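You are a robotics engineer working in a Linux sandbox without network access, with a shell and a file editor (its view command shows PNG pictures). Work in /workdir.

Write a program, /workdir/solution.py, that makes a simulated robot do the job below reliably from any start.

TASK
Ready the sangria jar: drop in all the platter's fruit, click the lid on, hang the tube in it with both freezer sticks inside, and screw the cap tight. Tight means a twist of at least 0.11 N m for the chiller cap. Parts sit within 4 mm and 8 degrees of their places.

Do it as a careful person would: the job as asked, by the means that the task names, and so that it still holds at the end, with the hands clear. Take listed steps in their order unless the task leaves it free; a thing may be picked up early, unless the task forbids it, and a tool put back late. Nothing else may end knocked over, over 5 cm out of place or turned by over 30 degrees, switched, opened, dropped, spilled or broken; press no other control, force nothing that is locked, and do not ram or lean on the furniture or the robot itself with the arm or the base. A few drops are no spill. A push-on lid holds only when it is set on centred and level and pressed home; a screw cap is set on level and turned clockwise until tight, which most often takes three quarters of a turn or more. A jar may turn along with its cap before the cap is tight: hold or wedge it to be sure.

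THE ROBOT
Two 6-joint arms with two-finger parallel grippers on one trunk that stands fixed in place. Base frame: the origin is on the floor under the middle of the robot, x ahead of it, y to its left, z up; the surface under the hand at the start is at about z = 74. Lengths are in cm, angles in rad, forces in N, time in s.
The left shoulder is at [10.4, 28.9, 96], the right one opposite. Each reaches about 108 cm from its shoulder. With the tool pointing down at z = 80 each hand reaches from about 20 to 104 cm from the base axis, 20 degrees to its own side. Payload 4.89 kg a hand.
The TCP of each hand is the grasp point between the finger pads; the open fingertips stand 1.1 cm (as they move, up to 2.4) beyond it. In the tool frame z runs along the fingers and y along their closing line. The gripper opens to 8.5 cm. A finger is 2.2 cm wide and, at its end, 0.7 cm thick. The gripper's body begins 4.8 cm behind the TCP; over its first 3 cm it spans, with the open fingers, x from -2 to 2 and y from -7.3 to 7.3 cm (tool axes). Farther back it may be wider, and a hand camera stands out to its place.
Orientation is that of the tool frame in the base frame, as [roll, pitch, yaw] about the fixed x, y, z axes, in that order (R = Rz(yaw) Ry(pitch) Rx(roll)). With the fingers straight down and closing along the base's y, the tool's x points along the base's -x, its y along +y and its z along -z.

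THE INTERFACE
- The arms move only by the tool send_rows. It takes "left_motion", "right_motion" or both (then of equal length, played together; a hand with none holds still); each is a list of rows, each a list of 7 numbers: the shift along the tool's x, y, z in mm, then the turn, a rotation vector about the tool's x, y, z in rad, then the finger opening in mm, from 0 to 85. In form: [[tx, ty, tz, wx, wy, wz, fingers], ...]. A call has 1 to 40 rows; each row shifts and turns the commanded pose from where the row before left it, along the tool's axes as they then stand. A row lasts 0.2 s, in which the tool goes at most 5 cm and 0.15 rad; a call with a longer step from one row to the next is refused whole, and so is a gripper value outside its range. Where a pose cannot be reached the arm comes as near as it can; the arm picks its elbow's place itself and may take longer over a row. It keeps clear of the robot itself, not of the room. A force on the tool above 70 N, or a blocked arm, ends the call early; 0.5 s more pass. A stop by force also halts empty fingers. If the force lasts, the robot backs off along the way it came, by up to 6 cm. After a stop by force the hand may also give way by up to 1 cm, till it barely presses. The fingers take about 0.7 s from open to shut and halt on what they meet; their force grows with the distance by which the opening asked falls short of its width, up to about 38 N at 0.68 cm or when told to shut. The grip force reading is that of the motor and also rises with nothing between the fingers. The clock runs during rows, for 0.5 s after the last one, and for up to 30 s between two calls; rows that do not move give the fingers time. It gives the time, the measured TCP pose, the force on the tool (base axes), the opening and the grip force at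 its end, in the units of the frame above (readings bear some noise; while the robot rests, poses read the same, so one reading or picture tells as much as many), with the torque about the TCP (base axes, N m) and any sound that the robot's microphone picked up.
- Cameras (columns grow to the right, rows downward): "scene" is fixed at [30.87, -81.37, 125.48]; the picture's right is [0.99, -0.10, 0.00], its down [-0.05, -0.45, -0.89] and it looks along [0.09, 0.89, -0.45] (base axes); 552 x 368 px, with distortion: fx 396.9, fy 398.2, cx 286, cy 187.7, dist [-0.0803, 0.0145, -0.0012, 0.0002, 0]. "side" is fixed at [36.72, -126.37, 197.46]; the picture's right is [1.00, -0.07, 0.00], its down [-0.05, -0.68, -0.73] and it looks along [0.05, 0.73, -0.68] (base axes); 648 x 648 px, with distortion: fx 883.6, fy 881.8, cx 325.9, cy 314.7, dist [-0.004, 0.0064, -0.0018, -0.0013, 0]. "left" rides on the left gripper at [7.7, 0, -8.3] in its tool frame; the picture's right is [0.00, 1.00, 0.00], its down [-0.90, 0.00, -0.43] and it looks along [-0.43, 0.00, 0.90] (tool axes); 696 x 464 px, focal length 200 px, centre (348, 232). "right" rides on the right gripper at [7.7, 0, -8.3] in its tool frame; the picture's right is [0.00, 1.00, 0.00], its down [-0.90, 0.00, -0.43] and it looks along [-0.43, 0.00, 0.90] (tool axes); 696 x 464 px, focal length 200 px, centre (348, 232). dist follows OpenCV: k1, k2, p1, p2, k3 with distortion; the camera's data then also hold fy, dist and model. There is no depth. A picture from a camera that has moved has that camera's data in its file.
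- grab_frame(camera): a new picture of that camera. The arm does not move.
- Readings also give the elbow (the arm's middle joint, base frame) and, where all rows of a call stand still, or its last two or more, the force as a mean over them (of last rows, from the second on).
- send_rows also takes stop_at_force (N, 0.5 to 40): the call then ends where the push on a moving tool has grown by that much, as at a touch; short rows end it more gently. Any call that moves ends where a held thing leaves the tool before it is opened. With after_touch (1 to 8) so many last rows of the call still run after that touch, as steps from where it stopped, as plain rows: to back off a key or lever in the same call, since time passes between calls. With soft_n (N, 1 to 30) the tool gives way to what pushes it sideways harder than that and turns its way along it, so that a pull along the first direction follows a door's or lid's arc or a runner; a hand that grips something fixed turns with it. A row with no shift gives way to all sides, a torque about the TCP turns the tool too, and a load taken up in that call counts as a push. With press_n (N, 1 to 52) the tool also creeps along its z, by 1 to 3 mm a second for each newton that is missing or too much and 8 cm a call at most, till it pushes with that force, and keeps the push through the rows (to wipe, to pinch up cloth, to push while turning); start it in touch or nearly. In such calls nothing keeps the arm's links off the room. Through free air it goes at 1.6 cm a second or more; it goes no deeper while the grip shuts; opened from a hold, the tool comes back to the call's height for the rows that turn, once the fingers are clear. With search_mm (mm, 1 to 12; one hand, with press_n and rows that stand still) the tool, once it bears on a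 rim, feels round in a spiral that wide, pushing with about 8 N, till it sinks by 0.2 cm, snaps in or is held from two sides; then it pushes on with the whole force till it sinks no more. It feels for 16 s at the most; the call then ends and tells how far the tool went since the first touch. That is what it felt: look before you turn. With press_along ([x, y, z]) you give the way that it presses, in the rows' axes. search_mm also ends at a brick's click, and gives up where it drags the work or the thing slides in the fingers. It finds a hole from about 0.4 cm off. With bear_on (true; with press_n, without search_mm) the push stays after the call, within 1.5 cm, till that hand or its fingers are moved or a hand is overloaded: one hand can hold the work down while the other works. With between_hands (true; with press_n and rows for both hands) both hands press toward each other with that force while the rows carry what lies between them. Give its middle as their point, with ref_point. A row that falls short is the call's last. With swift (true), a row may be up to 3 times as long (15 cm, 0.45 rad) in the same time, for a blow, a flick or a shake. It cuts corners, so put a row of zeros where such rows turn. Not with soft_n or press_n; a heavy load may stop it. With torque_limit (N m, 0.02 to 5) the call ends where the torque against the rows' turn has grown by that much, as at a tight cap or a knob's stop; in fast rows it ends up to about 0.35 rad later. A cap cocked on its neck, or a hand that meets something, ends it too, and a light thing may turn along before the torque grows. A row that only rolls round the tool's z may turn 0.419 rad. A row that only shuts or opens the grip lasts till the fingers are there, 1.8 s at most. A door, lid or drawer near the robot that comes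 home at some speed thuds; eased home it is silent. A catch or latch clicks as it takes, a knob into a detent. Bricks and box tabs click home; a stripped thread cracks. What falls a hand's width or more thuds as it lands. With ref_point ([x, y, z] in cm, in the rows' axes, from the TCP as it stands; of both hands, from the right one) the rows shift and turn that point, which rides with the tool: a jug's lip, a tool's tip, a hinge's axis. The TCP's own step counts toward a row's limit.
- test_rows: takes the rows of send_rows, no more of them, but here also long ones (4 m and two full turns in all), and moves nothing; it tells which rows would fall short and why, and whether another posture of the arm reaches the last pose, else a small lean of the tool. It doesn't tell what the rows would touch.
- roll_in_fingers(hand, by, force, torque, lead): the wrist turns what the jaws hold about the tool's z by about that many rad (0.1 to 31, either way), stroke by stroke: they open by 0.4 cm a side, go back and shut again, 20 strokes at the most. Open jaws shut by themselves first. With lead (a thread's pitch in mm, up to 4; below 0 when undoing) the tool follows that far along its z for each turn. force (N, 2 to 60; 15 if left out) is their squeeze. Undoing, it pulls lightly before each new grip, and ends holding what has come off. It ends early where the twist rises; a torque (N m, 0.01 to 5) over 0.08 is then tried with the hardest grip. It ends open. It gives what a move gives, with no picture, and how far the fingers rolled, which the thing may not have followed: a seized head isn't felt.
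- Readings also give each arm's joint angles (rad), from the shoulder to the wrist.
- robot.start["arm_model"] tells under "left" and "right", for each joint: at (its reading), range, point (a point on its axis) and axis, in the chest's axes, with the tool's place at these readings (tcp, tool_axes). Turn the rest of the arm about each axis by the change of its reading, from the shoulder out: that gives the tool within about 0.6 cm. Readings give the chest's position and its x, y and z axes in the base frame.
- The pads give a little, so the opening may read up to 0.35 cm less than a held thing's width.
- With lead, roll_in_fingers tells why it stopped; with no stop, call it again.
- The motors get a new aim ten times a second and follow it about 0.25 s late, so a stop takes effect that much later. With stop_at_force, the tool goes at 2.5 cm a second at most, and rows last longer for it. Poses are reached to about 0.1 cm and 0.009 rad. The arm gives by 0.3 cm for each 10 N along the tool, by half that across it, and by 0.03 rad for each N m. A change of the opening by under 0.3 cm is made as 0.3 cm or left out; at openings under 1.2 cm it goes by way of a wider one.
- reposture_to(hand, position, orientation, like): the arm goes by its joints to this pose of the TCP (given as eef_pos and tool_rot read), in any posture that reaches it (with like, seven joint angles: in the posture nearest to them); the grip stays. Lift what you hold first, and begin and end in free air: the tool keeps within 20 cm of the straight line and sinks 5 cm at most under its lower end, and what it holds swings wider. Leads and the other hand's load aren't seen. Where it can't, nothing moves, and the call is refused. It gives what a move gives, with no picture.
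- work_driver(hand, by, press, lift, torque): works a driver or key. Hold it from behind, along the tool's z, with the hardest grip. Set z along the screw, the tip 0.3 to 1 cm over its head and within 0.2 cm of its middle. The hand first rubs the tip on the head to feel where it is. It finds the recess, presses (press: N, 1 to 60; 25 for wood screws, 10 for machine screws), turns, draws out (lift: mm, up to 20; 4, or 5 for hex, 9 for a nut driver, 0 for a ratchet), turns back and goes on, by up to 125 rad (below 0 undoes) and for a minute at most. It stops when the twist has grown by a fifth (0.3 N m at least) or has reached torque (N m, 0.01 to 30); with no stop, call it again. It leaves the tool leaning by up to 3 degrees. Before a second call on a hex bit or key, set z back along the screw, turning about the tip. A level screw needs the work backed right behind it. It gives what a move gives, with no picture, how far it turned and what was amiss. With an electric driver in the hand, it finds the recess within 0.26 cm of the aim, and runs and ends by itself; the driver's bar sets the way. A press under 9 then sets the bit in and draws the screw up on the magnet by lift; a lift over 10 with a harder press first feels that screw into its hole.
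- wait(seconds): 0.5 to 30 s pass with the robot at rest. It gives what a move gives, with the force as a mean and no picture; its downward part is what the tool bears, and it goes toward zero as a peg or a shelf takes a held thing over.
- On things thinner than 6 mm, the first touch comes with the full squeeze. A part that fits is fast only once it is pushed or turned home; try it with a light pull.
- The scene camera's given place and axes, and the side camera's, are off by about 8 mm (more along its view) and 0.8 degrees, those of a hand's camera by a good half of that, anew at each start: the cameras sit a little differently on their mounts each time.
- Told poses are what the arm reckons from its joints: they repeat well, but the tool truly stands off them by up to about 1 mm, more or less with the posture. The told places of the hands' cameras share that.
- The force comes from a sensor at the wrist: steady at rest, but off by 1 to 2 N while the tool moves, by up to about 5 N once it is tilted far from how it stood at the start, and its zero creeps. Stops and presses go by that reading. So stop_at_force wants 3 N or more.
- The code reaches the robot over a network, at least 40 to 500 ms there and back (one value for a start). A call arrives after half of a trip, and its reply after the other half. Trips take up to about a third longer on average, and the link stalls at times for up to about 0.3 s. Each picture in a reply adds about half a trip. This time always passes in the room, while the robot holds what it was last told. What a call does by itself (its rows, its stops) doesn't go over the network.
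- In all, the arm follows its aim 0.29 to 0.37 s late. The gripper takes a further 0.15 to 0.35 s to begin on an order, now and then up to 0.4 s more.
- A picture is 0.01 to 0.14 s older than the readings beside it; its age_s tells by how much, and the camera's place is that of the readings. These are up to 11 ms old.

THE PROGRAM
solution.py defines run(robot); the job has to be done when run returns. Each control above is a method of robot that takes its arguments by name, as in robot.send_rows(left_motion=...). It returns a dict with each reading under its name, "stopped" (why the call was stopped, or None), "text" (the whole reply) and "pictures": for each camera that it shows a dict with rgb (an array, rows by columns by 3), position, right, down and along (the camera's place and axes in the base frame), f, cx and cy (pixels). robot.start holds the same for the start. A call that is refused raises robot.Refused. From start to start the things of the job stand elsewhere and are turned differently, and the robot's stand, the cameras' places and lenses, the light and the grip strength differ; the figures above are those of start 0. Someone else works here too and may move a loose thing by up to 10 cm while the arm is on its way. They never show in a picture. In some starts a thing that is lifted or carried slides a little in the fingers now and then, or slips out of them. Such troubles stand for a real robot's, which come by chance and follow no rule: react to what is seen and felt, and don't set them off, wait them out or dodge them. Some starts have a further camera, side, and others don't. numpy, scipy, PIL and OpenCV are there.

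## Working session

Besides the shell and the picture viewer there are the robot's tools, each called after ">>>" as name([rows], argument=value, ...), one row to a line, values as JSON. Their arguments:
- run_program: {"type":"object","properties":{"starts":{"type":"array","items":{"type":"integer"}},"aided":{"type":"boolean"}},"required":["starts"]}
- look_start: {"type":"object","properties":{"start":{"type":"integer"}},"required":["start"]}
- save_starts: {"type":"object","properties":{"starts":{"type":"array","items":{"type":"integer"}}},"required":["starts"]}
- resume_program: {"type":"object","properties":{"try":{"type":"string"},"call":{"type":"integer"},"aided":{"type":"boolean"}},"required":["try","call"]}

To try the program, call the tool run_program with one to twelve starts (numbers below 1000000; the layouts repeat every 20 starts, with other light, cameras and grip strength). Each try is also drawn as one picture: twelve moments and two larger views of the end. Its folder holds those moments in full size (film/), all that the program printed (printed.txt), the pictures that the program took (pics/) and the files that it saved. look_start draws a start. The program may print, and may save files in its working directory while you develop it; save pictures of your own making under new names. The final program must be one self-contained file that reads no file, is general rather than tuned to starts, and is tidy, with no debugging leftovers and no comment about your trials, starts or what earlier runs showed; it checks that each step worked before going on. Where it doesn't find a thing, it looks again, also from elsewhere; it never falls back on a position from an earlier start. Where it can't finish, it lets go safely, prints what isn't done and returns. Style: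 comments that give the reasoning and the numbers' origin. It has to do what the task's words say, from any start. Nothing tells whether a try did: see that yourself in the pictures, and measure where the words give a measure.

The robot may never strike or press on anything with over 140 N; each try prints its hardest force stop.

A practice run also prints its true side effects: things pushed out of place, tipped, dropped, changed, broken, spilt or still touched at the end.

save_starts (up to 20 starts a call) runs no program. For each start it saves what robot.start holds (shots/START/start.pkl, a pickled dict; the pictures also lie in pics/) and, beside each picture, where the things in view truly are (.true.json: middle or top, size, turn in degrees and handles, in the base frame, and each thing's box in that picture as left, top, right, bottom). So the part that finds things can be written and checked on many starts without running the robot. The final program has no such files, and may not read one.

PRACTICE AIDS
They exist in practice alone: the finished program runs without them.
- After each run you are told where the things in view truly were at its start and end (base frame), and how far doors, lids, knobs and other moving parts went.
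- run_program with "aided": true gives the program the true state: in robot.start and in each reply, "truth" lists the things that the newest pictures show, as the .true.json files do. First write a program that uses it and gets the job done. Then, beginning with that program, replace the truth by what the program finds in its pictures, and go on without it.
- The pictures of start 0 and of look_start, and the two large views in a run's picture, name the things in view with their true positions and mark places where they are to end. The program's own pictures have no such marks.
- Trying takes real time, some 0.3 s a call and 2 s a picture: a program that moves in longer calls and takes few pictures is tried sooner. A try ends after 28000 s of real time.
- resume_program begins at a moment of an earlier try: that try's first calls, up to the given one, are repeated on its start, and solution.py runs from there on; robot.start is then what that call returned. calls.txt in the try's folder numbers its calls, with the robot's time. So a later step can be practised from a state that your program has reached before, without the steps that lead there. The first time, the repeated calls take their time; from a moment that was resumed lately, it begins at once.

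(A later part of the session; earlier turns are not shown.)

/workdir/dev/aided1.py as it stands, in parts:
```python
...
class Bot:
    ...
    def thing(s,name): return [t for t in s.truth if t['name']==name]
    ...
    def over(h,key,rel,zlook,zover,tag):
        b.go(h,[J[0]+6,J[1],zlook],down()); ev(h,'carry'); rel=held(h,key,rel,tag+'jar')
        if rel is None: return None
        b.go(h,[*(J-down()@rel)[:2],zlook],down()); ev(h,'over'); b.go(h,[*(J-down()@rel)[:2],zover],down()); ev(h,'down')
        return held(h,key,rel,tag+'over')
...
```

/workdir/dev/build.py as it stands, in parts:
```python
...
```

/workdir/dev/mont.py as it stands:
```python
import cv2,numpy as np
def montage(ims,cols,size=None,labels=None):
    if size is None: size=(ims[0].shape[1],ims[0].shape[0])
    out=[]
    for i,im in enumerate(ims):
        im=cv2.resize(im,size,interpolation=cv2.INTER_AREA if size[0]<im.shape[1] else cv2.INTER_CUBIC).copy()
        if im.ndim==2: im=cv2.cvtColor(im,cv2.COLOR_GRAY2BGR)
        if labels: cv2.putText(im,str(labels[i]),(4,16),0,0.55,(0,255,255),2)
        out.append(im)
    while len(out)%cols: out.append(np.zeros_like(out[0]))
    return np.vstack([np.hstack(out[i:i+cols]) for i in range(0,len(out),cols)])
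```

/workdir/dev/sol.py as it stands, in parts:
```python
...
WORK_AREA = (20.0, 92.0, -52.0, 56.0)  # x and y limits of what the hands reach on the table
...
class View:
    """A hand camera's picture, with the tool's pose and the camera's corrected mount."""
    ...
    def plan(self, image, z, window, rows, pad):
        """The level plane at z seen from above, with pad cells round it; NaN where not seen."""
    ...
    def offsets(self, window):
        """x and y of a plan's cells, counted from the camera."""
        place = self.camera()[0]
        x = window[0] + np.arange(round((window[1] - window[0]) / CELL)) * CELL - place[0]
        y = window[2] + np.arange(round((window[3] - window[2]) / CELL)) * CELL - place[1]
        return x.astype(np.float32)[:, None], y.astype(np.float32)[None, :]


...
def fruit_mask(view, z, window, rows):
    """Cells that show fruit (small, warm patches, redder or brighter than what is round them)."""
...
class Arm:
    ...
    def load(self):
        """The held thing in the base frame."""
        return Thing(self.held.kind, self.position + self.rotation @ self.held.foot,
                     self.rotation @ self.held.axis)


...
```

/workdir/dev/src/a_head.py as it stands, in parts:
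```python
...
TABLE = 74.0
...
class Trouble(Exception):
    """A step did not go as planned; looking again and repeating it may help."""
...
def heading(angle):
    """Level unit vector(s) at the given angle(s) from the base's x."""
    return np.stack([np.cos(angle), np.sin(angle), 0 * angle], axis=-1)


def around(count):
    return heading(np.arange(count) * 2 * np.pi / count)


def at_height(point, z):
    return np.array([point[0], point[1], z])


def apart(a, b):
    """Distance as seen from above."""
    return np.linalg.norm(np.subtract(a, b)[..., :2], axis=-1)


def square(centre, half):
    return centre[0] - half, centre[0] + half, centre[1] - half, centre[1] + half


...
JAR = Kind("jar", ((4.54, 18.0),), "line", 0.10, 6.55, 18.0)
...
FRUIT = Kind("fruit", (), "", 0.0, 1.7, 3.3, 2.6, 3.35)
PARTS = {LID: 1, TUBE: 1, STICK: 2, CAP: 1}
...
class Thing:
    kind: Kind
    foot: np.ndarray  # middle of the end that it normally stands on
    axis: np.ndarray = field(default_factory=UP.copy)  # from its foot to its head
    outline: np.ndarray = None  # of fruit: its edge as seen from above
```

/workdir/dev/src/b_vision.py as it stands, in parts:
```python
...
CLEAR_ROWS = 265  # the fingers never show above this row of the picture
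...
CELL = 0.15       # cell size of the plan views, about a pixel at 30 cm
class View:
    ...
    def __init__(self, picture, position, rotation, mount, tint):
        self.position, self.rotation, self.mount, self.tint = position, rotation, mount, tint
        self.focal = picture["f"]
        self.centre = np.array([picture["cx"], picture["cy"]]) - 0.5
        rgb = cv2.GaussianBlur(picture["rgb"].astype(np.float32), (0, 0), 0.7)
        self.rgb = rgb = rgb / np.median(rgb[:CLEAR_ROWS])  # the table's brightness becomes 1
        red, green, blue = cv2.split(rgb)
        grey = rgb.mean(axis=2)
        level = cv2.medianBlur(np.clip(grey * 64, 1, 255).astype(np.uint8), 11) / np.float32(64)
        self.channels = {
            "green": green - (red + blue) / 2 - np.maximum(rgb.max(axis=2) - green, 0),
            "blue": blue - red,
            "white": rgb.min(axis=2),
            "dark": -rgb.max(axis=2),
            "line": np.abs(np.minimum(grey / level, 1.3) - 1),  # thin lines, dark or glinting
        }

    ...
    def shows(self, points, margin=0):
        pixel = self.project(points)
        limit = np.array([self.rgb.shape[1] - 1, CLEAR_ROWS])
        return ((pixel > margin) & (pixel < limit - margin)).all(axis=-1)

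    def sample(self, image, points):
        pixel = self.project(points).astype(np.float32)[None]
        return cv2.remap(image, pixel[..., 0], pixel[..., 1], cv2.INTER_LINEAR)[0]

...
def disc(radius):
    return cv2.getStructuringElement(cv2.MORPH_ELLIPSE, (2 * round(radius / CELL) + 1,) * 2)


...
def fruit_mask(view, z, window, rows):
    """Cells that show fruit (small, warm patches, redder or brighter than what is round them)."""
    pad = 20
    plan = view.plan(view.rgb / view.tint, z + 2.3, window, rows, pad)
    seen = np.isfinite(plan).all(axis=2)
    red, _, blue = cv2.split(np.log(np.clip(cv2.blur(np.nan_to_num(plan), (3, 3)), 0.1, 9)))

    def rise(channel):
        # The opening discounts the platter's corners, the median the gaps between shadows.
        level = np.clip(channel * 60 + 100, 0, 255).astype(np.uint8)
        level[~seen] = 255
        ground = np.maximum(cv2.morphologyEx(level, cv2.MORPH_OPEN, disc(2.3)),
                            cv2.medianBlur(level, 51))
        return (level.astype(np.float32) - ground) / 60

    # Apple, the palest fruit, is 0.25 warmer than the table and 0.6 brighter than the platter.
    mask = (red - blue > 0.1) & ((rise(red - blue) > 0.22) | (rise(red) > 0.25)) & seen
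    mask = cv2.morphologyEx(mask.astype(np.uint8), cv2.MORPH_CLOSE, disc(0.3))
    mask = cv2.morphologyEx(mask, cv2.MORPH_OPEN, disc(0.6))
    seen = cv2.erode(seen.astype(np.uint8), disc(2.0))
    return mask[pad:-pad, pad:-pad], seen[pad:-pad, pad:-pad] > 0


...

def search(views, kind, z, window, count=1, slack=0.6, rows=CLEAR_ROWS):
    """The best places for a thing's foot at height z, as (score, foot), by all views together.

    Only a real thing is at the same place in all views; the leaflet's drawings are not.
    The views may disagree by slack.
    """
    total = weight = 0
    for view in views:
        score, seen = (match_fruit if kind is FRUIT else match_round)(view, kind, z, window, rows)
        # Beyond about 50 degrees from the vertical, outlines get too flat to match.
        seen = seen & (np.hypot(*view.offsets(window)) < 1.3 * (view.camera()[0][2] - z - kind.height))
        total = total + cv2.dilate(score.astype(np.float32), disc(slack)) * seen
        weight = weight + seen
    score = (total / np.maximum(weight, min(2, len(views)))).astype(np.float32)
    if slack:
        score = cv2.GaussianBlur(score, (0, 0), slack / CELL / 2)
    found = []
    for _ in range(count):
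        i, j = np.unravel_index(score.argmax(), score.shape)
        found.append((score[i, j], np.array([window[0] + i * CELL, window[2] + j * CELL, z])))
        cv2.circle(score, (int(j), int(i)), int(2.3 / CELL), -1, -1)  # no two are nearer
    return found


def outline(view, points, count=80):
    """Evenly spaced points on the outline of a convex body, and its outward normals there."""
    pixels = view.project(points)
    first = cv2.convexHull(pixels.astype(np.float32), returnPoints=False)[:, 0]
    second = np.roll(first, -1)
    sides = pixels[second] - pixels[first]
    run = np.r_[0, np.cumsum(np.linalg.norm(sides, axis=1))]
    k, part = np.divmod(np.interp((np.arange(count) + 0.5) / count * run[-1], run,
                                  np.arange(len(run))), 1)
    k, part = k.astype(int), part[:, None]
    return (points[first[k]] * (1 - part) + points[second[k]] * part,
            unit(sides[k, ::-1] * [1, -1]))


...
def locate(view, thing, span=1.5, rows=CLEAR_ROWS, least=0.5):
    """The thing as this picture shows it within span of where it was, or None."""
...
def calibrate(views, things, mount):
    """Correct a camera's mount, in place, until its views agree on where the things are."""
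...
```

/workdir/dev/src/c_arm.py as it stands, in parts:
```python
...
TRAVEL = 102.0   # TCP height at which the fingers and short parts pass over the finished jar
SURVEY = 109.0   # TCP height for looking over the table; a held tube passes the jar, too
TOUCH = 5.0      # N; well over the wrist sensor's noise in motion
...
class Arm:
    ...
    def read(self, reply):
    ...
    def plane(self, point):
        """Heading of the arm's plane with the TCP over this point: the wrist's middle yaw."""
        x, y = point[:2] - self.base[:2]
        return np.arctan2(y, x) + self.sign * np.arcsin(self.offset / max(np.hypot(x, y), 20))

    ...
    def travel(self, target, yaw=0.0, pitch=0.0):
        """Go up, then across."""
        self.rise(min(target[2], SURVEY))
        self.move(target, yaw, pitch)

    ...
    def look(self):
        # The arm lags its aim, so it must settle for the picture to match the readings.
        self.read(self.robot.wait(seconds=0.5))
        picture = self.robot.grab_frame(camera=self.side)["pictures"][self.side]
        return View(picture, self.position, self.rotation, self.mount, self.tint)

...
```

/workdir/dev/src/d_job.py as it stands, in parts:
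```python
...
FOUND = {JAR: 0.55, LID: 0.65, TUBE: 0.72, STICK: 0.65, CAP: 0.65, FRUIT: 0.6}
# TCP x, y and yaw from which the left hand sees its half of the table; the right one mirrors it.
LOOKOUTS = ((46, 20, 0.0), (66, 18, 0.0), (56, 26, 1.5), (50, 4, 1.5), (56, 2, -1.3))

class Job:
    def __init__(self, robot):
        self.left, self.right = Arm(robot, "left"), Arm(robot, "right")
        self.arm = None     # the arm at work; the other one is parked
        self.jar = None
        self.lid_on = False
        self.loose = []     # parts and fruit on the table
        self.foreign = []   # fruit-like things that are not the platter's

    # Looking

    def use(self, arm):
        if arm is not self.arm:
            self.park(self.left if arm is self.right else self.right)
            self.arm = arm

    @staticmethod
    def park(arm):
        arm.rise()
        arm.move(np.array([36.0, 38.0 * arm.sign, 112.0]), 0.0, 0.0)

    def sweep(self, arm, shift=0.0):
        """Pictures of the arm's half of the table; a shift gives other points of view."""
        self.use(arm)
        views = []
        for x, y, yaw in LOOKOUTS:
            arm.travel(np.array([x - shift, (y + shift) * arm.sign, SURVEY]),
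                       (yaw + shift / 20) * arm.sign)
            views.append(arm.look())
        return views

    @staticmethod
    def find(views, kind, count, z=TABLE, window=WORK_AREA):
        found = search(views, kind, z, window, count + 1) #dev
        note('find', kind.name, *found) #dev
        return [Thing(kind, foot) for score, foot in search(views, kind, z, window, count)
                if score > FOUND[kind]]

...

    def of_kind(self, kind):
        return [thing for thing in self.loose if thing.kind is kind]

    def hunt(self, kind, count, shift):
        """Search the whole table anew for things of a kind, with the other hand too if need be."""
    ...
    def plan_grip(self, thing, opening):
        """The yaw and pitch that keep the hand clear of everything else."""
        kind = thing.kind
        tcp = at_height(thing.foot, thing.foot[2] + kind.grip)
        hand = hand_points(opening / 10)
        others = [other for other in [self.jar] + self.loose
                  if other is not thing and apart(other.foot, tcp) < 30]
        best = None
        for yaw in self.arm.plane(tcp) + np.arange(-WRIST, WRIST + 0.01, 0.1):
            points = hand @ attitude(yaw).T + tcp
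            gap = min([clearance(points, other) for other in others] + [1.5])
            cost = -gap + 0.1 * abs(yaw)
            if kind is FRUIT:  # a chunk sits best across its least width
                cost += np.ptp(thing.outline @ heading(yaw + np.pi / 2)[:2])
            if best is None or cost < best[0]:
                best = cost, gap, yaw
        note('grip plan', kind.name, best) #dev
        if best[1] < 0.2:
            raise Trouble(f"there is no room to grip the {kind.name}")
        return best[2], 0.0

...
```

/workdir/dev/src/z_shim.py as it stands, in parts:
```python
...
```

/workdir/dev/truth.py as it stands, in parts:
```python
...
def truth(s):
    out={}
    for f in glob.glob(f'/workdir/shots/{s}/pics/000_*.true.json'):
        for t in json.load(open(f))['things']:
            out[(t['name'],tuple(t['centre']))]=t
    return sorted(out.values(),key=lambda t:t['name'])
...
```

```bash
    def insert(self, start, end, allowed):
        """Lower the held part into the jar, its foot from start toward end (over the table).

        It is in if it gets below allowed; else it has met a rim, and is aimed anew.
        """
        arm = self.arm
        kind = arm.held.kind
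        for _ in range(4):
            self.aim(TABLE + start)
            if kind is LID or self.jar_below():  # the lid hides the jar
                touched = arm.lower(arm.position + UP * (end - start), step=0.4)
                height = arm.load().foot[2] - TABLE
                note('insert', kind.name, touched, height, arm.reply[arm.side + '_wrist_force']) #dev
                if height < allowed and (touched or kind is STICK):
                    return
            arm.rise(self.carry_height())
        raise Trouble(f"the {kind.name} does not go in")

    # The steps

    def drop_in(self, piece, number):
        arm = self.arm
        self.pick(piece)
        arm = self.arm
        for _ in range(3):
            self.inspect_jar()
            if arm.squeeze < 0.5:
                arm.held = None
                raise Trouble("the fruit slipped out of the fingers")
            # Each piece falls a little off the middle, so no tower grows up to the tube's end.
            yaw = arm.yaw - arm.sign * 0.8 * (number % 4)
            spot = self.jar.foot + 1.2 * (-1) ** (number + number // 4) * heading(yaw)
            arm.move(at_height(spot, TABLE + JAR.height + 5.5), yaw)
            # The fingertips dip 2 cm into the mouth, so nothing can bounce off the rim.
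            if not arm.lower(at_height(spot, TABLE + JAR.height + 0.4)) and self.jar_below():
                arm.release(8)
                arm.rise()
                return
        raise Trouble("the jar's mouth was missed")

    def fill(self):
        missing = len(self.of_kind(FRUIT))
        for attempt in range(6):
            try:
                while self.of_kind(FRUIT):
                    piece = min(self.of_kind(FRUIT), key=lambda p: apart(p.foot, self.jar.foot))
                    self.drop_in(piece, missing)
                    missing -= 1
            except Trouble as trouble:
                self.recover(trouble)
            self.use(self.left)
            self.hunt(FRUIT, missing, 3.0 * (attempt % 3))
            if not self.of_kind(FRUIT):
                return
        raise Trouble("fruit is left outside the jar")

    def press(self, force):
        """Push down with the held part; gives the sound, and takes the push off again."""
        arm = self.arm
        arm.send([np.zeros(6)] * 8, press_n=force)
        heard, pressed = str(arm.reply.get("heard")), arm.load().foot[2]
        self.unload(force)
        return heard, pressed

    def unload(self, force):
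        # The arm gives by 0.04 cm for each newton; left so, it would sink on letting go.
        self.arm.send([[0, 0, -0.1 * force, 0, 0, 0]] * 4)

    def put_lid(self):
        self.insert(LID.seat + 2.2, LID.seat - 0.5, LID.seat + 0.8)
        heard, height = self.press(35)
        note('lid press', heard, height) #dev
        self.arm.release()
        self.lid_on = True
        self.inspect_jar()

    def hang_tube(self):
        self.insert(21.2, TUBE.seat - 0.6, TUBE.seat + 0.4)
        self.arm.release()
        self.inspect_jar()

    def put_stick(self):
        self.insert(22.6, 19.2, 19.6)
        self.arm.release(10)
        self.inspect_jar()

    def put_cap(self):
        self.insert(22.6, CAP.seat - 0.3, CAP.seat + 1.4)
        arm = self.arm
        z = arm.position[2]
        arm.release()
        for stroke in range(6):
            arm.move(at_height(self.jar.foot, z), arm.plane(self.jar.foot) + 2.0, 0.0, within=0.03)
            arm.grip(0)
            stopped = arm.send([[0, 0, 0, 0, 0, 0.1]] * 40, press_n=10, torque_limit=0.2)
            note('stroke', stopped, arm.position, arm.yaw, arm.reply[arm.side + '_moment'], arm.reply[arm.side + '_wrist_force']) #dev
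            z = arm.position[2]
            self.unload(10)
            arm.release()
            if stopped:
                break
        self.inspect_jar()

    def recover(self, trouble):
        print("trying again:", trouble)
        arm = self.arm
        if not arm.held:
            arm.grip(max(arm.opening, arm.width * 10 + 15))
        arm.rise()

    def install(self, kind, put):
        for attempt in range(5):
            try:
                if attempt or not self.of_kind(kind):
                    self.hunt(kind, max(1, len(self.of_kind(kind))), 3.0 * (attempt % 3))
                if not self.of_kind(kind):
                    raise Trouble(f"the {kind.name} is not to be seen")
                self.pick(min(self.of_kind(kind), key=lambda t: apart(t.foot, self.arm.base)))
                put()
                return
            except Trouble as trouble:
                self.recover(trouble)
        raise Trouble(f"the {kind.name} could not be put in")


def run(robot):
    job = Job(robot)
    job.survey()
    job.fill()
    job.install(LID, job.put_lid)
    job.install(TUBE, job.hang_tube)
    job.install(STICK, job.put_stick)
    job.install(STICK, job.put_stick)
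    job.install(CAP, job.put_cap)
    job.park(job.arm)
E
cat > z_shim.py <<'E'


import pickle, traceback, sys
np.set_printoptions(precision=2, suppress=True, linewidth=200)
_log = open('log.txt', 'w'); _t = [0]
def _f(x):
    if isinstance(x, (float, np.floating)): return '%.2f' % x
    if isinstance(x, tuple): return '(' + ' '.join(map(_f, x)) + ')'
    return str(x)
def note(*a): print('%.0f' % _t[0], *map(_f, a), file=_log, flush=True)
class Spy:
    def __init__(s, r): s.r = r; s.start = r.start; s.Refused = r.Refused; s.last = r.start; s.n = 0; s.calls = 0
    def __getattr__(s, name):
        def call(**k):
            r = getattr(s.r, name)(**k); s.calls += 1
            who = [f.name for f in traceback.extract_stack()[-6:-1] if f.name not in ('send', 'call', '<genexpr>')]
            if name == 'grab_frame':
                r2 = dict(r); r2['state'] = {a: b for a, b in s.last.items() if a.startswith(('left', 'right'))}
                pickle.dump(r2, open(f'snap_{s.n:03d}_{who[-2]}.pkl', 'wb')); note('  > pic', s.n, who[-2]); s.n += 1
            elif name == 'test_rows': note('  > test', r)
            else:
                s.last = r; _t[0] = r['time']
                if name != 'wait':
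                    h = 'left' if 'left_motion' in k or k.get('hand') == 'left' else 'right'
                    note('  > #%d' % s.calls, '.'.join(who[-3:]), h[0], r[h + '_eef_pos'], np.round(r[h + '_tool_rot'], 3).tolist(), 'w', r[h + '_width'], r[h + '_finger_force'], 'F', r[h + '_wrist_force'], 'M', r[h + '_moment'][2], r.get('heard') or '', ('STOP ' + r['stopped']) if r['stopped'] else '')
            return r
        return call
_run = run
_print = print
def print(*a, **k):
    if 'file' not in k: note('PRINT', *a)
    _print(*a, **k)
def run(robot):
    try: _run(Spy(robot))
    except Exception: note('EXC', traceback.format_exc()); _print(traceback.format_exc()[-700:])
E
cat > ../build.py <<'E'
import sys,glob,re
mode=sys.argv[1] if len(sys.argv)>1 else 'dev'
s=''.join(open(f).read() for f in sorted(glob.glob('/workdir/dev/src/[a-y]_*.py')))
if mode=='final': s=''.join(l for l in s.splitlines(True) if not l.rstrip().endswith('#dev'))
else: s+=open('/workdir/dev/src/z_shim.py').read()
for extra in sys.argv[2:]: s+='\n'+open(extra).read()
open('/workdir/solution.py','w').write(s); compile(s,'s','exec')
open('/workdir/dev/sol.py','w').write(''.join(open(f).read() for f in sorted(glob.glob('/workdir/dev/src/[a-y]_*.py')))+'\ndef note(*a): pass\n')
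print(mode,len(s.splitlines()),'lines')
E
cd ..; python build.py; python - <<'E'
import sys; sys.path.insert(0,'/workdir/dev')
from sol import *; from truth import start
class R: start=start(0)
for h in('left','right'):
    a=Arm(R,h); print(a.base,a.offset,a.yaw,a.pitch,a.plane(a.position))
print(len(hand_points(4.4)))
E
```

```text
dev 907 lines
[ 5.99 42.01 96.01] 13.803351042409956 -0.0015926535897929917 4.9846540217898955e-20 0.32765350262931997
[  5.99 -41.99  96.01] 13.797626607500291 -0.0004085317167348279 -0.0020000007024734414 0.30615660488490865
1023
```

>>> run_program(starts=[14])

```text
start 14: the program ran to its end; ended at 755 s after 466 calls; force stops 0; side effects: none; picture: runs/014_start14/film.png
truly, at the start (base frame, cm): sangria jar middle [49.3, 13.3, 83.0], turned 86.0 degrees; orange chunk middle [38.9, 43.2, 75.7], turned -126.0 degrees; orange chunk middle [48.2, 31.5, 75.7], turned 116.0 degrees; orange chunk middle [53.5, 38.9, 75.7], turned -115.0 degrees; apple chunk middle [40.2, 37.3, 75.7], turned 92.0 degrees; apple chunk middle [45.8, 44.6, 75.7], turned 75.0 degrees; small strawberry middle [41.4, 30.3, 75.9], turned -155.0 degrees; small strawberry middle [46.9, 37.8, 75.9], turned -85.0 degrees; small strawberry middle [52.2, 46.3, 75.9], turned 54.0 degrees; chiller tube middle [55.2, -19.4, 79.3], turned 69.0 degrees; freezer stick middle [28.7, 23.8, 76.4], turned -96.0 degrees; freezer stick middle [28.6, -23.1, 76.4], turned 45.0 degrees; jar lid middle [38.2, -3.4, 75.6], turned 52.0 degrees; chiller cap middle [35.5, -16.4, 75.4], turned -17.0 degrees; leaflet middle [72.7, -6.0, 87.3], turned -89.0 degrees; fruit platter middle [46.8, 38.1, 74.7], turned -83.0 degrees
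truly, at the end (base frame, cm): sangria jar middle [49.3, 13.3, 83.0], turned 86.0 degrees; orange chunk middle [47.3, 16.7, 76.0], turned -126.0 degrees; orange chunk middle [48.7, 9.8, 76.1], turned 110.0 degrees; orange chunk middle [50.5, 12.9, 76.1], turned -128.0 degrees; apple chunk middle [52.8, 11.4, 76.1], turned -118.0 degrees; apple chunk middle [45.8, 44.6, 75.7], turned 75.0 degrees; small strawberry middle [45.1, 14.1, 76.5], turned -96.0 degrees; small strawberry middle [52.4, 16.0, 76.1], turned -43.0 degrees; small strawberry middle [45.8, 11.3, 76.1], turned 172.0 degrees; chiller tube middle [55.2, -19.4, 79.3], turned 69.0 degrees; freezer stick middle [28.7, 23.8, 76.4], turned -96.0 degrees; freezer stick middle [28.6, -23.1, 76.4], turned 45.0 degrees; jar lid middle [38.2, -3.4, 75.6], turned 52.0 degrees; chiller cap middle [35.5, -16.4, 75.4], turned -17.0 degrees; leaflet middle [72.7, -6.0, 87.3], turned -89.0 degrees; fruit platter middle [46.8, 38.1, 74.7], turned -83.0 degrees
trying again: there is no room to grip the fruit
trying again: there is no room to grip the fruit
trying again: stopped in row 2 (left hand): the held thing left the tool; the commanded pose is now the measured one
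trying again: the fruit is not where it was
trying again: the fruit is not where it was
trying again: the fruit is not where it was
Traceback (most recent call last):
  File "solution.py", line 906, in run
    try: _run(Spy(robot))
         ~~~~^^^^^^^^^^^^
  File "solution.py", line 866, in run
    job.fill()
    ~~~~~~~~^^
  File "solution.py", line 792, in fill
    raise Trouble("fruit is left outside the jar")
<run_path>.Trouble: fruit is left outside the jar
```

```bash
cd /workdir/runs/014_start14; grep -v "  > \|locate" log.txt | cut -c1-330; grep -n "PRINT" log.txt | head -3
```

```text
23 find jar (0.47 [48.95 12.8  74.  ]) (0.44 [81.05 -1.9  74.  ])
46 find jar (0.41 [ 61.7 -19.9  74. ]) (0.40 [ 61.85 -11.35  74.  ])
68 find jar (0.88 [49.25 12.95 74.  ]) (0.56 [80.6   9.95 74.  ])
68 find lid (0.99 [38.3  -3.55 74.  ]) (0.22 [ 69.05 -22.    74.  ])
68 find tube (0.99 [ 55.1  -19.45  74.  ]) (0.67 [ 79.25 -11.5   74.  ])
68 find freezer stick (1.00 [ 28.25 -23.2   74.  ]) (0.53 [29.  22.7 74. ]) (0.35 [ 56.45 -52.    74.  ])
68 find cap (0.87 [ 35.45 -16.3   74.  ]) (0.35 [65.3   5.15 74.  ])
90 calibrated [ 0.11  0.21 -0.25] [ 0.01  0.11 -0.03] [7 8 3 2 6] [0.19 0.42] 26
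117 find jar (0.90 [49.55 13.4  74.  ]) (0.49 [80.75  9.35 74.  ])
117 find lid (0.99 [38.6  -3.25 74.  ]) (0.24 [41.9  36.65 74.  ])
117 find tube (0.93 [ 55.25 -18.4   74.  ]) (0.75 [49.55 33.5  74.  ])
117 find freezer stick (0.99 [ 29.15 -22.6   74.  ]) (0.95 [29.  24.5 74. ]) (0.46 [47.6 34.4 74. ])
117 find cap (0.94 [ 35.75 -16.    74.  ]) (0.53 [45.8 28.7 74. ])
138 calibrated [ 0.19  0.01 -0.52] [ 0.31 -0.19 -0.19] [8 6 2 1 4 3] [0.13 0.28] 24
138 find lid (1.00 [38.15 -3.4  74.  ]) (0.27 [41.3  36.65 74.  ])
138 find tube (0.99 [ 55.1  -19.45  74.  ]) (0.80 [49.25 33.5  74.  ])
138 find freezer stick (1.00 [ 28.4  -23.05  74.  ]) (0.96 [28.7 24.2 74. ]) (0.47 [47.45 34.25 74.  ])
138 find cap (0.92 [ 35.3 -16.3  74. ]) (0.44 [43.55 39.95 74.  ])
138 find fruit (1.00 [ 56.15 -47.35  74.  ]) (1.00 [53.6  38.75 74.  ]) (1.00 [52.25 46.1  74.  ]) (1.00 [47.   37.55 74.  ]) (1.00 [41.3 30.2 74. ]) (1.00 [39.35 42.8  74.  ]) (0.92 [ 65.3 -11.5  74. ]) (0.91 [48.35 31.55 74.  ]) (0.87 [22.25 37.4  74.  ]) (0.86 [ 55.25 -45.25  74.  ]) (0.75 [ 56.3 -49.6  74. ]) (0.63 [41.45 27
153 grip plan fruit (4.36 -1.63 -0.04)
153 PRINT trying again: there is no room to grip the fruit
176 find fruit (1.00 [52.25 46.1  74.  ]) (1.00 [41.45 30.2  74.  ]) (1.00 [47.   37.55 74.  ]) (1.00 [53.6  38.75 74.  ]) (1.00 [48.2  31.25 74.  ]) (1.00 [39.35 42.8  74.  ]) (0.94 [ 65.45 -11.95  74.  ]) (0.87 [22.25 37.4  74.  ]) (0.73 [ 79.85 -13.15  74.  ]) (0.66 [65.3 -9.7 74. ]) (0.61 [45.95 43.4  74.  ]) (0.59 [ 65.6 -1
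200 find fruit (1.00 [ 55.25 -47.65  74.  ]) (1.00 [52.25 46.1  74.  ]) (1.00 [47.   37.55 74.  ]) (1.00 [53.6  38.75 74.  ]) (1.00 [41.3 30.2 74. ]) (1.00 [39.35 42.8  74.  ]) (0.99 [48.2 31.7 74. ]) (0.95 [ 65.3 -11.5  74. ]) (0.91 [ 55.1 -45.4  74. ]) (0.87 [22.25 37.4  74.  ]) (0.75 [ 57.2  -48.85  74.  ]) (0.73 [ 57.2  -46.
208 grip plan fruit (4.29 -1.41 -0.02)
208 PRINT trying again: there is no room to grip the fruit
231 find fruit (1.00 [53.6  38.75 74.  ]) (1.00 [46.85 37.55 74.  ]) (1.00 [52.25 45.95 74.  ]) (1.00 [48.2  31.25 74.  ]) (1.00 [41.45 30.2  74.  ]) (1.00 [39.2  42.95 74.  ]) (0.97 [ 65.45 -12.1   74.  ]) (0.90 [21.65 38.9  74.  ]) (0.80 [40.1 36.8 74. ]) (0.72 [65.6  -9.85 74.  ]) (0.64 [ 66.35 -14.2   74.  ]) (0.53 [40.1  40
255 find fruit (1.00 [ 55.25 -47.65  74.  ]) (1.00 [53.6  38.75 74.  ]) (1.00 [46.85 37.55 74.  ]) (1.00 [52.25 45.95 74.  ]) (1.00 [48.2  31.25 74.  ]) (1.00 [41.45 30.2  74.  ]) (1.00 [39.2  42.95 74.  ]) (0.98 [ 65.3 -11.5  74. ]) (0.90 [21.65 38.9  74.  ]) (0.87 [ 55.1 -45.4  74. ]) (0.80 [40.1 36.8 74. ]) (0.77 [ 57.2  -48.
262 grip plan fruit (1.60 1.50 -0.52)
300 grip plan fruit (1.36 1.50 -0.54)
337 grip plan fruit (1.38 1.50 0.04)
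372 grip plan fruit (1.06 1.50 1.58)
412 grip plan fruit (1.39 1.50 0.03)
431 PRINT trying again: stopped in row 2 (left hand): the held thing left the tool; the commanded pose is now the measured one
454 find fruit (1.00 [48.2 10.1 74. ]) (1.00 [53.6 39.2 74. ]) (1.00 [52.25 45.95 74.  ]) (1.00 [39.2 43.1 74. ]) (0.99 [52.4  16.25 74.  ]) (0.98 [ 65.6 -12.4  74. ]) (0.91 [45.2 13.1 74. ]) (0.89 [52.85 11.3  74.  ]) (0.87 [20.   40.55 74.  ]) (0.85 [22.25 40.4  74.  ]) (0.80 [ 65.45 -10.15  74.  ]) (0.70 [ 66.8  -14.35  74.  
478 find fruit (1.00 [ 55.25 -47.65  74.  ]) (1.00 [48.2  9.8 74. ]) (1.00 [53.6 39.2 74. ]) (1.00 [52.25 45.95 74.  ]) (1.00 [39.2 43.1 74. ]) (0.99 [52.25 16.25 74.  ]) (0.99 [ 65.3 -11.5  74. ]) (0.95 [45.2 13.1 74. ]) (0.92 [52.7 11.3 74. ]) (0.87 [ 55.4 -45.4  74. ]) (0.87 [20.   40.55 74.  ]) (0.85 [22.25 40.4  74.  ]) (0.
485 grip plan fruit (1.56 1.46 0.04)
522 grip plan fruit (1.46 1.50 -0.13)
558 grip plan fruit (1.45 1.50 0.50)
593 PRINT trying again: the fruit is not where it was
618 find fruit (1.00 [45.95 11.3  74.  ]) (1.00 [48.8   9.95 74.  ]) (1.00 [50.6 12.5 74. ]) (0.99 [45.5  13.85 74.  ]) (0.96 [47.3  16.55 74.  ]) (0.94 [ 65.45 -12.1   74.  ]) (0.88 [22.1  37.25 74.  ]) (0.83 [52.55 15.65 74.  ]) (0.74 [52.85 12.05 74.  ]) (0.72 [65.3  -9.85 74.  ]) (0.71 [ 79.85 -13.15  74.  ]) (0.66 [46.7   9
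643 find fruit (1.00 [ 55.25 -47.65  74.  ]) (1.00 [48.8   9.65 74.  ]) (1.00 [45.5  14.15 74.  ]) (0.99 [50.45 12.65 74.  ]) (0.98 [45.65 11.   74.  ]) (0.98 [47.15 16.55 74.  ]) (0.96 [ 65.3 -11.5  74. ]) (0.91 [ 55.1 -45.4  74. ]) (0.91 [52.4 15.8 74. ]) (0.88 [22.1  37.25 74.  ]) (0.75 [ 57.2  -48.85  74.  ]) (0.74 [ 57.2  -
650 PRINT trying again: the fruit is not where it was
675 find fruit (1.00 [48.65 10.1  74.  ]) (1.00 [45.95 11.3  74.  ]) (1.00 [45.35 13.85 74.  ]) (1.00 [50.3 12.2 74. ]) (0.99 [52.4 16.1 74. ]) (0.97 [ 65.45 -12.1   74.  ]) (0.92 [47.3 17.  74. ]) (0.90 [20.  38.9 74. ]) (0.87 [22.25 39.05 74.  ]) (0.77 [52.55 11.9  74.  ]) (0.73 [65.3  -9.85 74.  ]) (0.68 [50.75 14.45 74.  ]) 
699 find fruit (1.00 [ 55.25 -47.65  74.  ]) (1.00 [48.8   9.95 74.  ]) (1.00 [45.8 11.3 74. ]) (1.00 [50.3 12.2 74. ]) (0.99 [52.25 16.1  74.  ]) (0.99 [45.2 14.  74. ]) (0.98 [ 65.3 -11.5  74. ]) (0.95 [47.15 16.85 74.  ]) (0.90 [20.  38.9 74. ]) (0.89 [ 55.1 -45.4  74. ]) (0.87 [22.25 39.05 74.  ]) (0.76 [ 57.2  -48.85  74.  
706 PRINT trying again: the fruit is not where it was
731 find fruit (1.00 [48.5   9.95 74.  ]) (1.00 [45.8  11.45 74.  ]) (1.00 [52.4 16.1 74. ]) (0.99 [ 65.6  -12.55  74.  ]) (0.98 [50.45 12.5  74.  ]) (0.97 [47.3 17.  74. ]) (0.89 [20.   40.55 74.  ]) (0.89 [45.35 13.7  74.  ]) (0.88 [22.25 40.4  74.  ]) (0.87 [52.55 11.6  74.  ]) (0.79 [ 65.45 -10.3   74.  ]) (0.69 [ 66.8 -14.5
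755 find fruit (1.00 [ 55.25 -47.65  74.  ]) (1.00 [48.65  9.8  74.  ]) (1.00 [52.25 16.1  74.  ]) (1.00 [45.5  11.45 74.  ]) (0.99 [ 65.3  -11.65  74.  ]) (0.98 [50.3  12.35 74.  ]) (0.97 [47.15 17.   74.  ]) (0.92 [45.35 13.7  74.  ]) (0.89 [20.   40.55 74.  ]) (0.88 [22.25 40.4  74.  ]) (0.87 [ 55.4 -45.4  74. ]) (0.80 [52.1 
755 EXC Traceback (most recent call last):
  File "solution.py", line 906, in run
    try: _run(Spy(robot))
         ~~~~^^^^^^^^^^^^
  File "solution.py", line 866, in run
    job.fill()
    ~~~~~~~~^^
  File "solution.py", line 792, in fill
    raise Trouble("fruit is left outside the jar")
<run_path>.Trouble: fruit is left outside the jar

192:153 PRINT trying again: there is no room to grip the fruit
222:208 PRINT trying again: there is no room to grip the fruit
340:431 PRINT trying again: stopped in row 2 (left hand): the held thing left the tool; the commanded pose is now the measured one
```

```bash
cd /workdir/dev; cat > data.py <<'E'
import pickle,glob,numpy as np
from scipy.spatial.transform import Rotation
from sol import *
from mont import montage
np.set_printoptions(precision=2,suppress=True,linewidth=170)
def cams(): return {h:(np.zeros(6),np.ones(3,'f4')) for h in('left','right')}
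def views(d,pat,C,sl=slice(None)):
    out=[]
    for f in sorted(glob.glob(f'/workdir/runs/{d}/snap_{pat}.pkl'))[sl]:
        r=pickle.load(open(f,'rb')); h=list(r['pictures'])[0]; st=r['state']
        v=View(r['pictures'][h],np.array(st[h+'_eef_pos']),Rotation.from_euler('xyz',st[h+'_tool_rot']).as_matrix(),*C[h]); v.hand=h; v.truth=r.get('truth'); v.raw=r['pictures'][h]['rgb']; v.tag=f.split('snap_')[1][:-4]; v.state=st; out.append(v)
    return out
def show(v,g=110): return np.clip(v.rgb*g,0,255).astype('u1')[...,::-1].copy()
E
cat > t1.py <<'E'
from data import *
C=cams(); C['left'][0][:]=[.19,.01,-.52,*np.radians([.31,-.19,-.19])]; C['left'][1][:]=[1.06,1,.94]
V=views('014_start14','*sweep',C,slice(15,20)); ims=[]
for v in V:
    im=np.clip(np.nan_to_num(v.plan(v.rgb/v.tint,76.3,WORK_AREA,265,0))*110,0,255).astype('u1')[...,::-1].copy()
    m,seen=fruit_mask(v,74,WORK_AREA,265); seen&=np.hypot(*v.offsets(WORK_AREA))<1.3*40; im[~seen]//=2
    cv2.drawContours(im,cv2.findContours(m.copy(),cv2.RETR_LIST,cv2.CHAIN_APPROX_NONE)[0],-1,(255,255,0),1); ims.append(im)
cv2.imwrite('a.png',montage(ims,3,(600,400)))
E
python t1.py
```

```text
(no output)
```

View /workdir/dev/a.png

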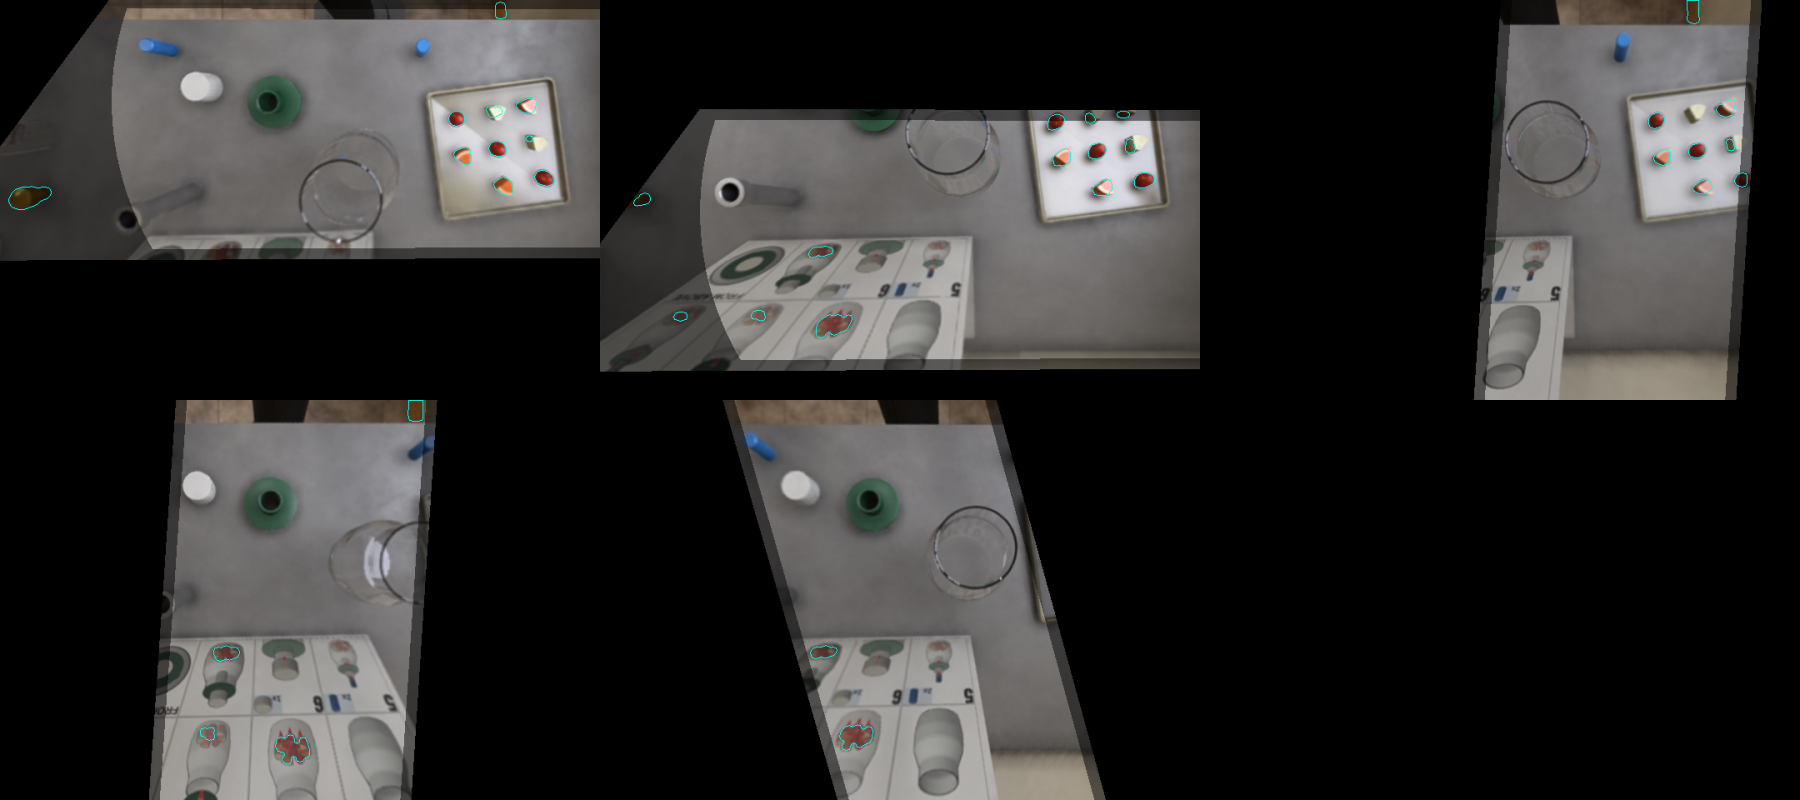

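```bash
cd /workdir/dev; python - <<'E'
import re
def sub(f,a,b):
    s=open(f).read(); assert a in s,(f,a); open(f,'w').write(s.replace(a,b))
f='src/b_vision.py'
sub(f,'''            "dark": -rgb.max(axis=2),
''','''            "dark": 2 * rgb.min(axis=2) - 3 * rgb.max(axis=2),  # dark and colourless
''')
sub(f,'''    mask = (red - blue > 0.1) & ((rise(red - blue) > 0.22) | (rise(red) > 0.25)) & seen
    mask = cv2.morphologyEx(mask.astype(np.uint8), cv2.MORPH_CLOSE, disc(0.3))
    mask = cv2.morphologyEx(mask, cv2.MORPH_OPEN, disc(0.6))
''','''    # Where the window's glare turns the platter white, little but its warmth is left.
    warmer = rise(red - blue) > np.where(red > 0.55, 0.12, 0.22)
    mask = (red - blue > 0.1) & (warmer | (rise(red) > 0.25)) & seen
    mask = cv2.morphologyEx(mask.astype(np.uint8), cv2.MORPH_CLOSE, disc(0.3))
    mask = cv2.morphologyEx(mask, cv2.MORPH_OPEN, disc(0.6))
    # Patches that are long, or run out of sight, are strips of something else.
    _, labels, boxes, _ = cv2.connectedComponentsWithStats(mask)
    inside = cv2.erode(seen.astype(np.uint8), disc(0.6), borderValue=0) > 0
    strips = np.r_[np.flatnonzero(boxes[:, 2:4].max(axis=1) > 9 / CELL), labels[~inside]]
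    mask[np.isin(labels, strips)] = 0
''')
sub(f,'''def search(views, kind, z, window, count=1, slack=0.6, rows=CLEAR_ROWS):''','''def search(views, kind, z, window, count=1, slack=0.6, rows=CLEAR_ROWS, leaflet=None):''')
sub(f,'''    found = []
    for _ in range(count):
''','''    if leaflet:
        cells = np.stack(np.indices(score.shape), axis=-1) * CELL + window[::2]
        score[leaflet.covers(cells)] = 0
    found = []
    for _ in range(count):
''')
sub(f,'''    Only a real thing is at the same place in all views; the leaflet's drawings are not.
    The views may disagree by slack.
''','''    Only a thing of the right height is at the same place in all views, give or take slack.
''')
sub(f,'''def outline(view, points, count=80):''','''def find_leaflet(views, beyond):
    """The leaflet, by its foot: a long, light edge across the table, farther off than beyond."""
    window = (beyond, beyond + 45, -52, 52)
    total = weight = 0
    for view in views:
        plan = view.plan(view.channels["white"], TABLE, window, CLEAR_ROWS, 4)[:, 4:-4]
        step = np.clip((plan[8:] / (plan[:-8] + 0.1) - 1) / 0.15, -1, 1)
        total, weight = total + np.nan_to_num(step), weight + np.isfinite(step)
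    edge = (total / np.maximum(weight, 1)).astype(np.float32)
    half, best = round(Leaflet.HALF_WIDTH / CELL), (0.5, None)
    for angle in np.arange(-0.24, 0.25, 0.02):
        rise = round(half * np.sin(angle))
        line = cv2.line(np.zeros((2 * abs(rise) + 1, 2 * half + 1), np.float32),
                        (0, abs(rise) + rise), (2 * half, abs(rise) - rise), 1)
        score = cv2.filter2D(edge, -1, line / line.sum(), borderType=cv2.BORDER_CONSTANT)
        if score.max() > best[0]:
            cell = np.unravel_index(score.argmax(), score.shape)
            best = score.max(), Leaflet(np.multiply(cell, CELL) + window[::2], angle)
    note('leaflet', *best) #dev
    return best[1]


def outline(view, points, count=80):''')
sub('src/a_head.py','''    outline: np.ndarray = None  # of fruit: its edge as seen from above
''','''    outline: np.ndarray = None  # of fruit: its edge as seen from above


@dataclass(eq=False)
class Leaflet:
    """The instructions that stand behind the things: in the way, and full of their likenesses."""
    middle: np.ndarray  # of its front edge on the table
    angle: float        # of the way it leans
    HALF_WIDTH = 21.0
    LEAN = 0.55         # backward, for each cm up

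    def depth_and_side(self, points):
        offset = points[..., :2] - self.middle
        return (offset @ heading(self.angle)[:2],
                np.abs(offset @ heading(self.angle + np.pi / 2)[:2]) - self.HALF_WIDTH)

    def covers(self, points):
        depth, side = self.depth_and_side(points)
        return (depth > 0) & (side < 1 + depth / 2)  # its upper part hides more than its foot

    def clearance(self, points):
        depth, side = self.depth_and_side(points)
        return np.maximum(0.88 * (self.LEAN * (points[:, 2] - TABLE) - depth), side).min()
''')
f='src/d_job.py'
sub(f,'''LOOKOUTS = ((46, 20, 0.0), (66, 18, 0.0), (56, 26, 1.5), (50, 4, 1.5), (56, 2, -1.3))''','''LOOKOUTS = ((44, 32, 0.0), (66, 28, 0.0), (68, 2, 0.0), (55, 12, -0.9), (44, 0, 0.0))''')
sub('src/c_arm.py','SURVEY = 109.0','SURVEY = 111.0')
s=open(f).read()
a=s.index('    @staticmethod\n    def find(views'); b=s.index('    def of_kind')
s=s[:a]+'''    def find(self, views, kind, count, z=TABLE, window=WORK_AREA):
        found = search(views, kind, z, window, count + 1, leaflet=self.leaflet) #dev
        note('find', kind.name, *[f for f in found if f[0] > .3]) #dev
        found = search(views, kind, z, window, count, leaflet=self.leaflet)
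        return [Thing(kind, foot) for score, foot in found if score > FOUND[kind]]

    def find_parts(self, views):
        return [part for kind, count in PARTS.items() for part in self.find(views, kind, count)]

    def find_fruit(self, views, window=WORK_AREA):
        """Fruit outside the jar, but for what was never the platter's."""
        return [piece for piece in self.find(views, FRUIT, 24, window=window)
                if apart(piece.foot, self.jar.foot) > JAR.radius
                and all(apart(piece.foot, other.foot) > 5 for other in self.foreign)]

    def prepare(self, arm):
        """Calibrate the arm's camera; gives its pictures of the table."""
        for shift in (0.0, 4.0, -4.0):
            views = self.sweep(arm, shift)
            jar = self.find(views, JAR, 1)
            if not jar:
                continue
            self.jar = jar = jar[0]
            self.leaflet = self.leaflet or find_leaflet(views, jar.foot[0] + JAR.radius)
            marks = [jar] + self.find_parts(views)
            # Close views from all round, of the high rim and the low parts, fix the mount.
            close = []
            for roll in (-1.9, -0.6, 0.6, 1.9):
                arm.travel(at_height(jar.foot, TRAVEL - 2), arm.plane(jar.foot) + roll)
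                close.append(arm.look())
            jar_stayed = sum(bool(locate(view, jar, 2.0)) for view in close) >= 3
            if jar_stayed and calibrate(views + close, marks, arm.mount) >= 16:
                # The table is grey: its colour round the things is the camera's colour cast.
                spots = np.concatenate([thing.foot + 6 * around(24) for thing in marks])
                tint = np.median(np.concatenate([view.sample(view.rgb, spots)[view.shows(spots)]
                                                 for view in views]), axis=0)
                arm.tint[:] = tint / tint.mean()
                return views
        raise Trouble(f"the {arm.side} camera could not be calibrated")

    def survey(self):
        views = self.prepare(self.right) + self.prepare(self.left)
        self.leaflet = find_leaflet(views, self.jar.foot[0] + JAR.radius) or self.leaflet
        self.loose = self.find_parts(views)
        # The platter is where most fruit-like things lie together.
        fruit = self.find_fruit(views)
        if not fruit:
            raise Trouble("no fruit is to be seen")
        group = max(([b for b in fruit if apart(a.foot, b.foot) < 25] for a in fruit), key=len)
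        self.foreign = [piece for piece in fruit if piece not in group]
        self.platter = np.mean([piece.foot for piece in group], axis=0)
        self.loose += self.fruit_on_platter()

    def fruit_on_platter(self):
        """Seen from straight above, the platter does not mirror the window."""
        self.use(self.left)
        views = []
        for offset in ([1, 0, 0], [7, -4, 0], [7, 5, 0]):
            self.arm.travel(at_height(self.platter + offset, TRAVEL + 3))
            views.append(self.arm.look())
        return self.find_fruit(views, square(self.platter, 18))

'''+s[b:]
open(f,'w').write(s)
sub(f,'''        self.jar = None
''','''        self.jar = self.leaflet = self.platter = None
''')
sub(f,'''        views = []
        for arm in (self.arm, self.left if self.arm is self.right else self.right):
            views += self.sweep(arm, shift)
            found = self.find_fruit(views) if kind is FRUIT else self.find(views, kind, count)
            if len(found) >= count:
                break
''','''        views = []
        found = on_platter = self.fruit_on_platter() if kind is FRUIT else []
        for arm in (self.arm, self.left if self.arm is self.right else self.right):
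            if len(found) >= count:
                break
            views += self.sweep(arm, shift)
            if kind is FRUIT:
                found = on_platter + [piece for piece in self.find_fruit(views)
                                      if all(apart(piece.foot, p.foot) > 4 for p in on_platter)]
            else:
                found = self.find(views, kind, count)
''')
sub(f,'''            self.use(self.left)
            self.hunt(FRUIT''','''            self.hunt(FRUIT''')
sub(f,'''            gap = min([clearance(points, other) for other in others] + [1.5])
''','''            gap = min([clearance(points, other) for other in others]
                      + [self.leaflet.clearance(points) if self.leaflet else 1.5, 1.5])
''')
E
python build.py; cat > t2.py <<'E'
from data import *; import sol; from truth import truth
sol.note=lambda *a: print(*a,end=' ')
for d in sorted(glob.glob('../runs/01[23]_*'),key=lambda s:int(s.split('start')[1])):
    s=int(d.split('start')[1]); C=cams(); d=d.split('/')[-1]; V=views(d,'*over[LR]',C)+views(d,'*calA',C); T=truth(s)
    J=[t for t in T if 'sangria' in t['name']][0]['centre']; L=[t for t in T if 'leaflet'==t['name']][0]; a=np.radians(L['yaw']+90)
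    find_leaflet(V,J[0]+6.5); print('true',np.array(L['centre'][:2])-9.65*heading(a)[:2],'%.2f'%a)
E
python t2.py | sed 's/np.float64//; s/Leaflet(middle=array//'; grep -n -B8 "held thing left" ../runs/014_start14/log.txt | cut -c1-200 | head -12
```

```text
dev 979 lines
leaflet 0.7626616 ([74.25,  8.6 ]), angle=(-1.1102230246251565e-16)) true [73.85  8.37] -0.02
leaflet 0.71983683 ([64.45, -2.05]), angle=(-0.04000000000000009)) true [64.06 -3.19] -0.05
leaflet 0.5 None true [63.47 -0.07] 0.07
leaflet 0.84351486 ([ 69.7 , -13.15]), angle=(0.019999999999999907)) true [ 69.65 -12.87] 0.02
leaflet 0.83026266 ([65.25, -7.15]), angle=(0.019999999999999907)) true [64.65 -5.57] 0.02
leaflet 0.5345394 ([69.7 , -9.25]), angle=(-1.1102230246251565e-16)) true [69.25 -9.  ] 0.00
leaflet 0.835651 ([ 74.45, -10.75]), angle=(-0.0200000000000001)) true [ 73.95 -10.83] -0.02
leaflet 0.5 None true [69.25 -4.  ] 0.00
leaflet 0.74605715 ([ 72.95, -18.4 ]), angle=(-0.08000000000000007)) true [ 72.89 -17.36] -0.09
leaflet 0.7350908 ([ 68.9 , -10.45]), angle=(-0.04000000000000009)) true [ 68.56 -10.19] -0.05
331-412 grip plan fruit (1.39 1.50 0.03)
332-414   > #251 drop_in.pick.move l [53.7, 38.83, 99.99] [-3.138, 0.0, -3.117] w 4.44 0.10 F [0.4, -0.3, 0.1] M 0.02  
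333-421   > #252 drop_in.pick.lower l [53.73, 38.92, 83.38] [3.133, -0.005, -3.108] w 4.44 0.00 F [0.7, -0.7, 0.6] M 0.03  
334-422   > pic 67 pick
335-426   > #255 drop_in.pick.lower l [53.74, 38.91, 77.32] [-3.138, -0.002, -3.109] w 4.44 0.10 F [1.3, -0.3, 1.0] M 0.01  
336-427   > #256 pick.grip_gently.grip l [53.74, 38.91, 77.32] [-3.138, 0.0, -3.109] w 3.23 0.10 F [1.2, -0.4, 1.1] M 0.01  
337-428   > #257 pick.grip_gently.grip l [53.74, 38.91, 77.32] [-3.138, 0.0, -3.109] w 2.93 0.00 F [1.2, -0.5, 0.7] M 0.02  
338-430   > #258 pick.grip_gently.grip l [53.74, 38.91, 77.34] [-3.138, 0.0, -3.109] w 2.60 26.90 F [1.1, -0.3, 1.2] M 0.02  
339:431   > #259 pick.rise.move l [53.8, 38.94, 80.99] [-3.138, 0.002, -3.108] w 2.55 0.10 F [-0.1, -0.5, -1.2] M 0.00  STOP stopped in row 2 (left hand): the held thing left the tool; the commanded p
340:431 PRINT trying again: stopped in row 2 (left hand): the held thing left the tool; the commanded pose is now the measured oneTraceback (most recent call last):
  File "/workdir/dev/t2.py", line 5, in <module>
    J=[t for t in T if 'sangria' in t['name']][0]['centre']; L=[t for t in T if 'leaflet'==t['name']][0]; a=np.radians(L['yaw']+90)
                                                               ~~~~~~~~~~~~~~~~~~~~~~~~~~~~~~~~~~~~~~^^^
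IndexError: list index out of range
```

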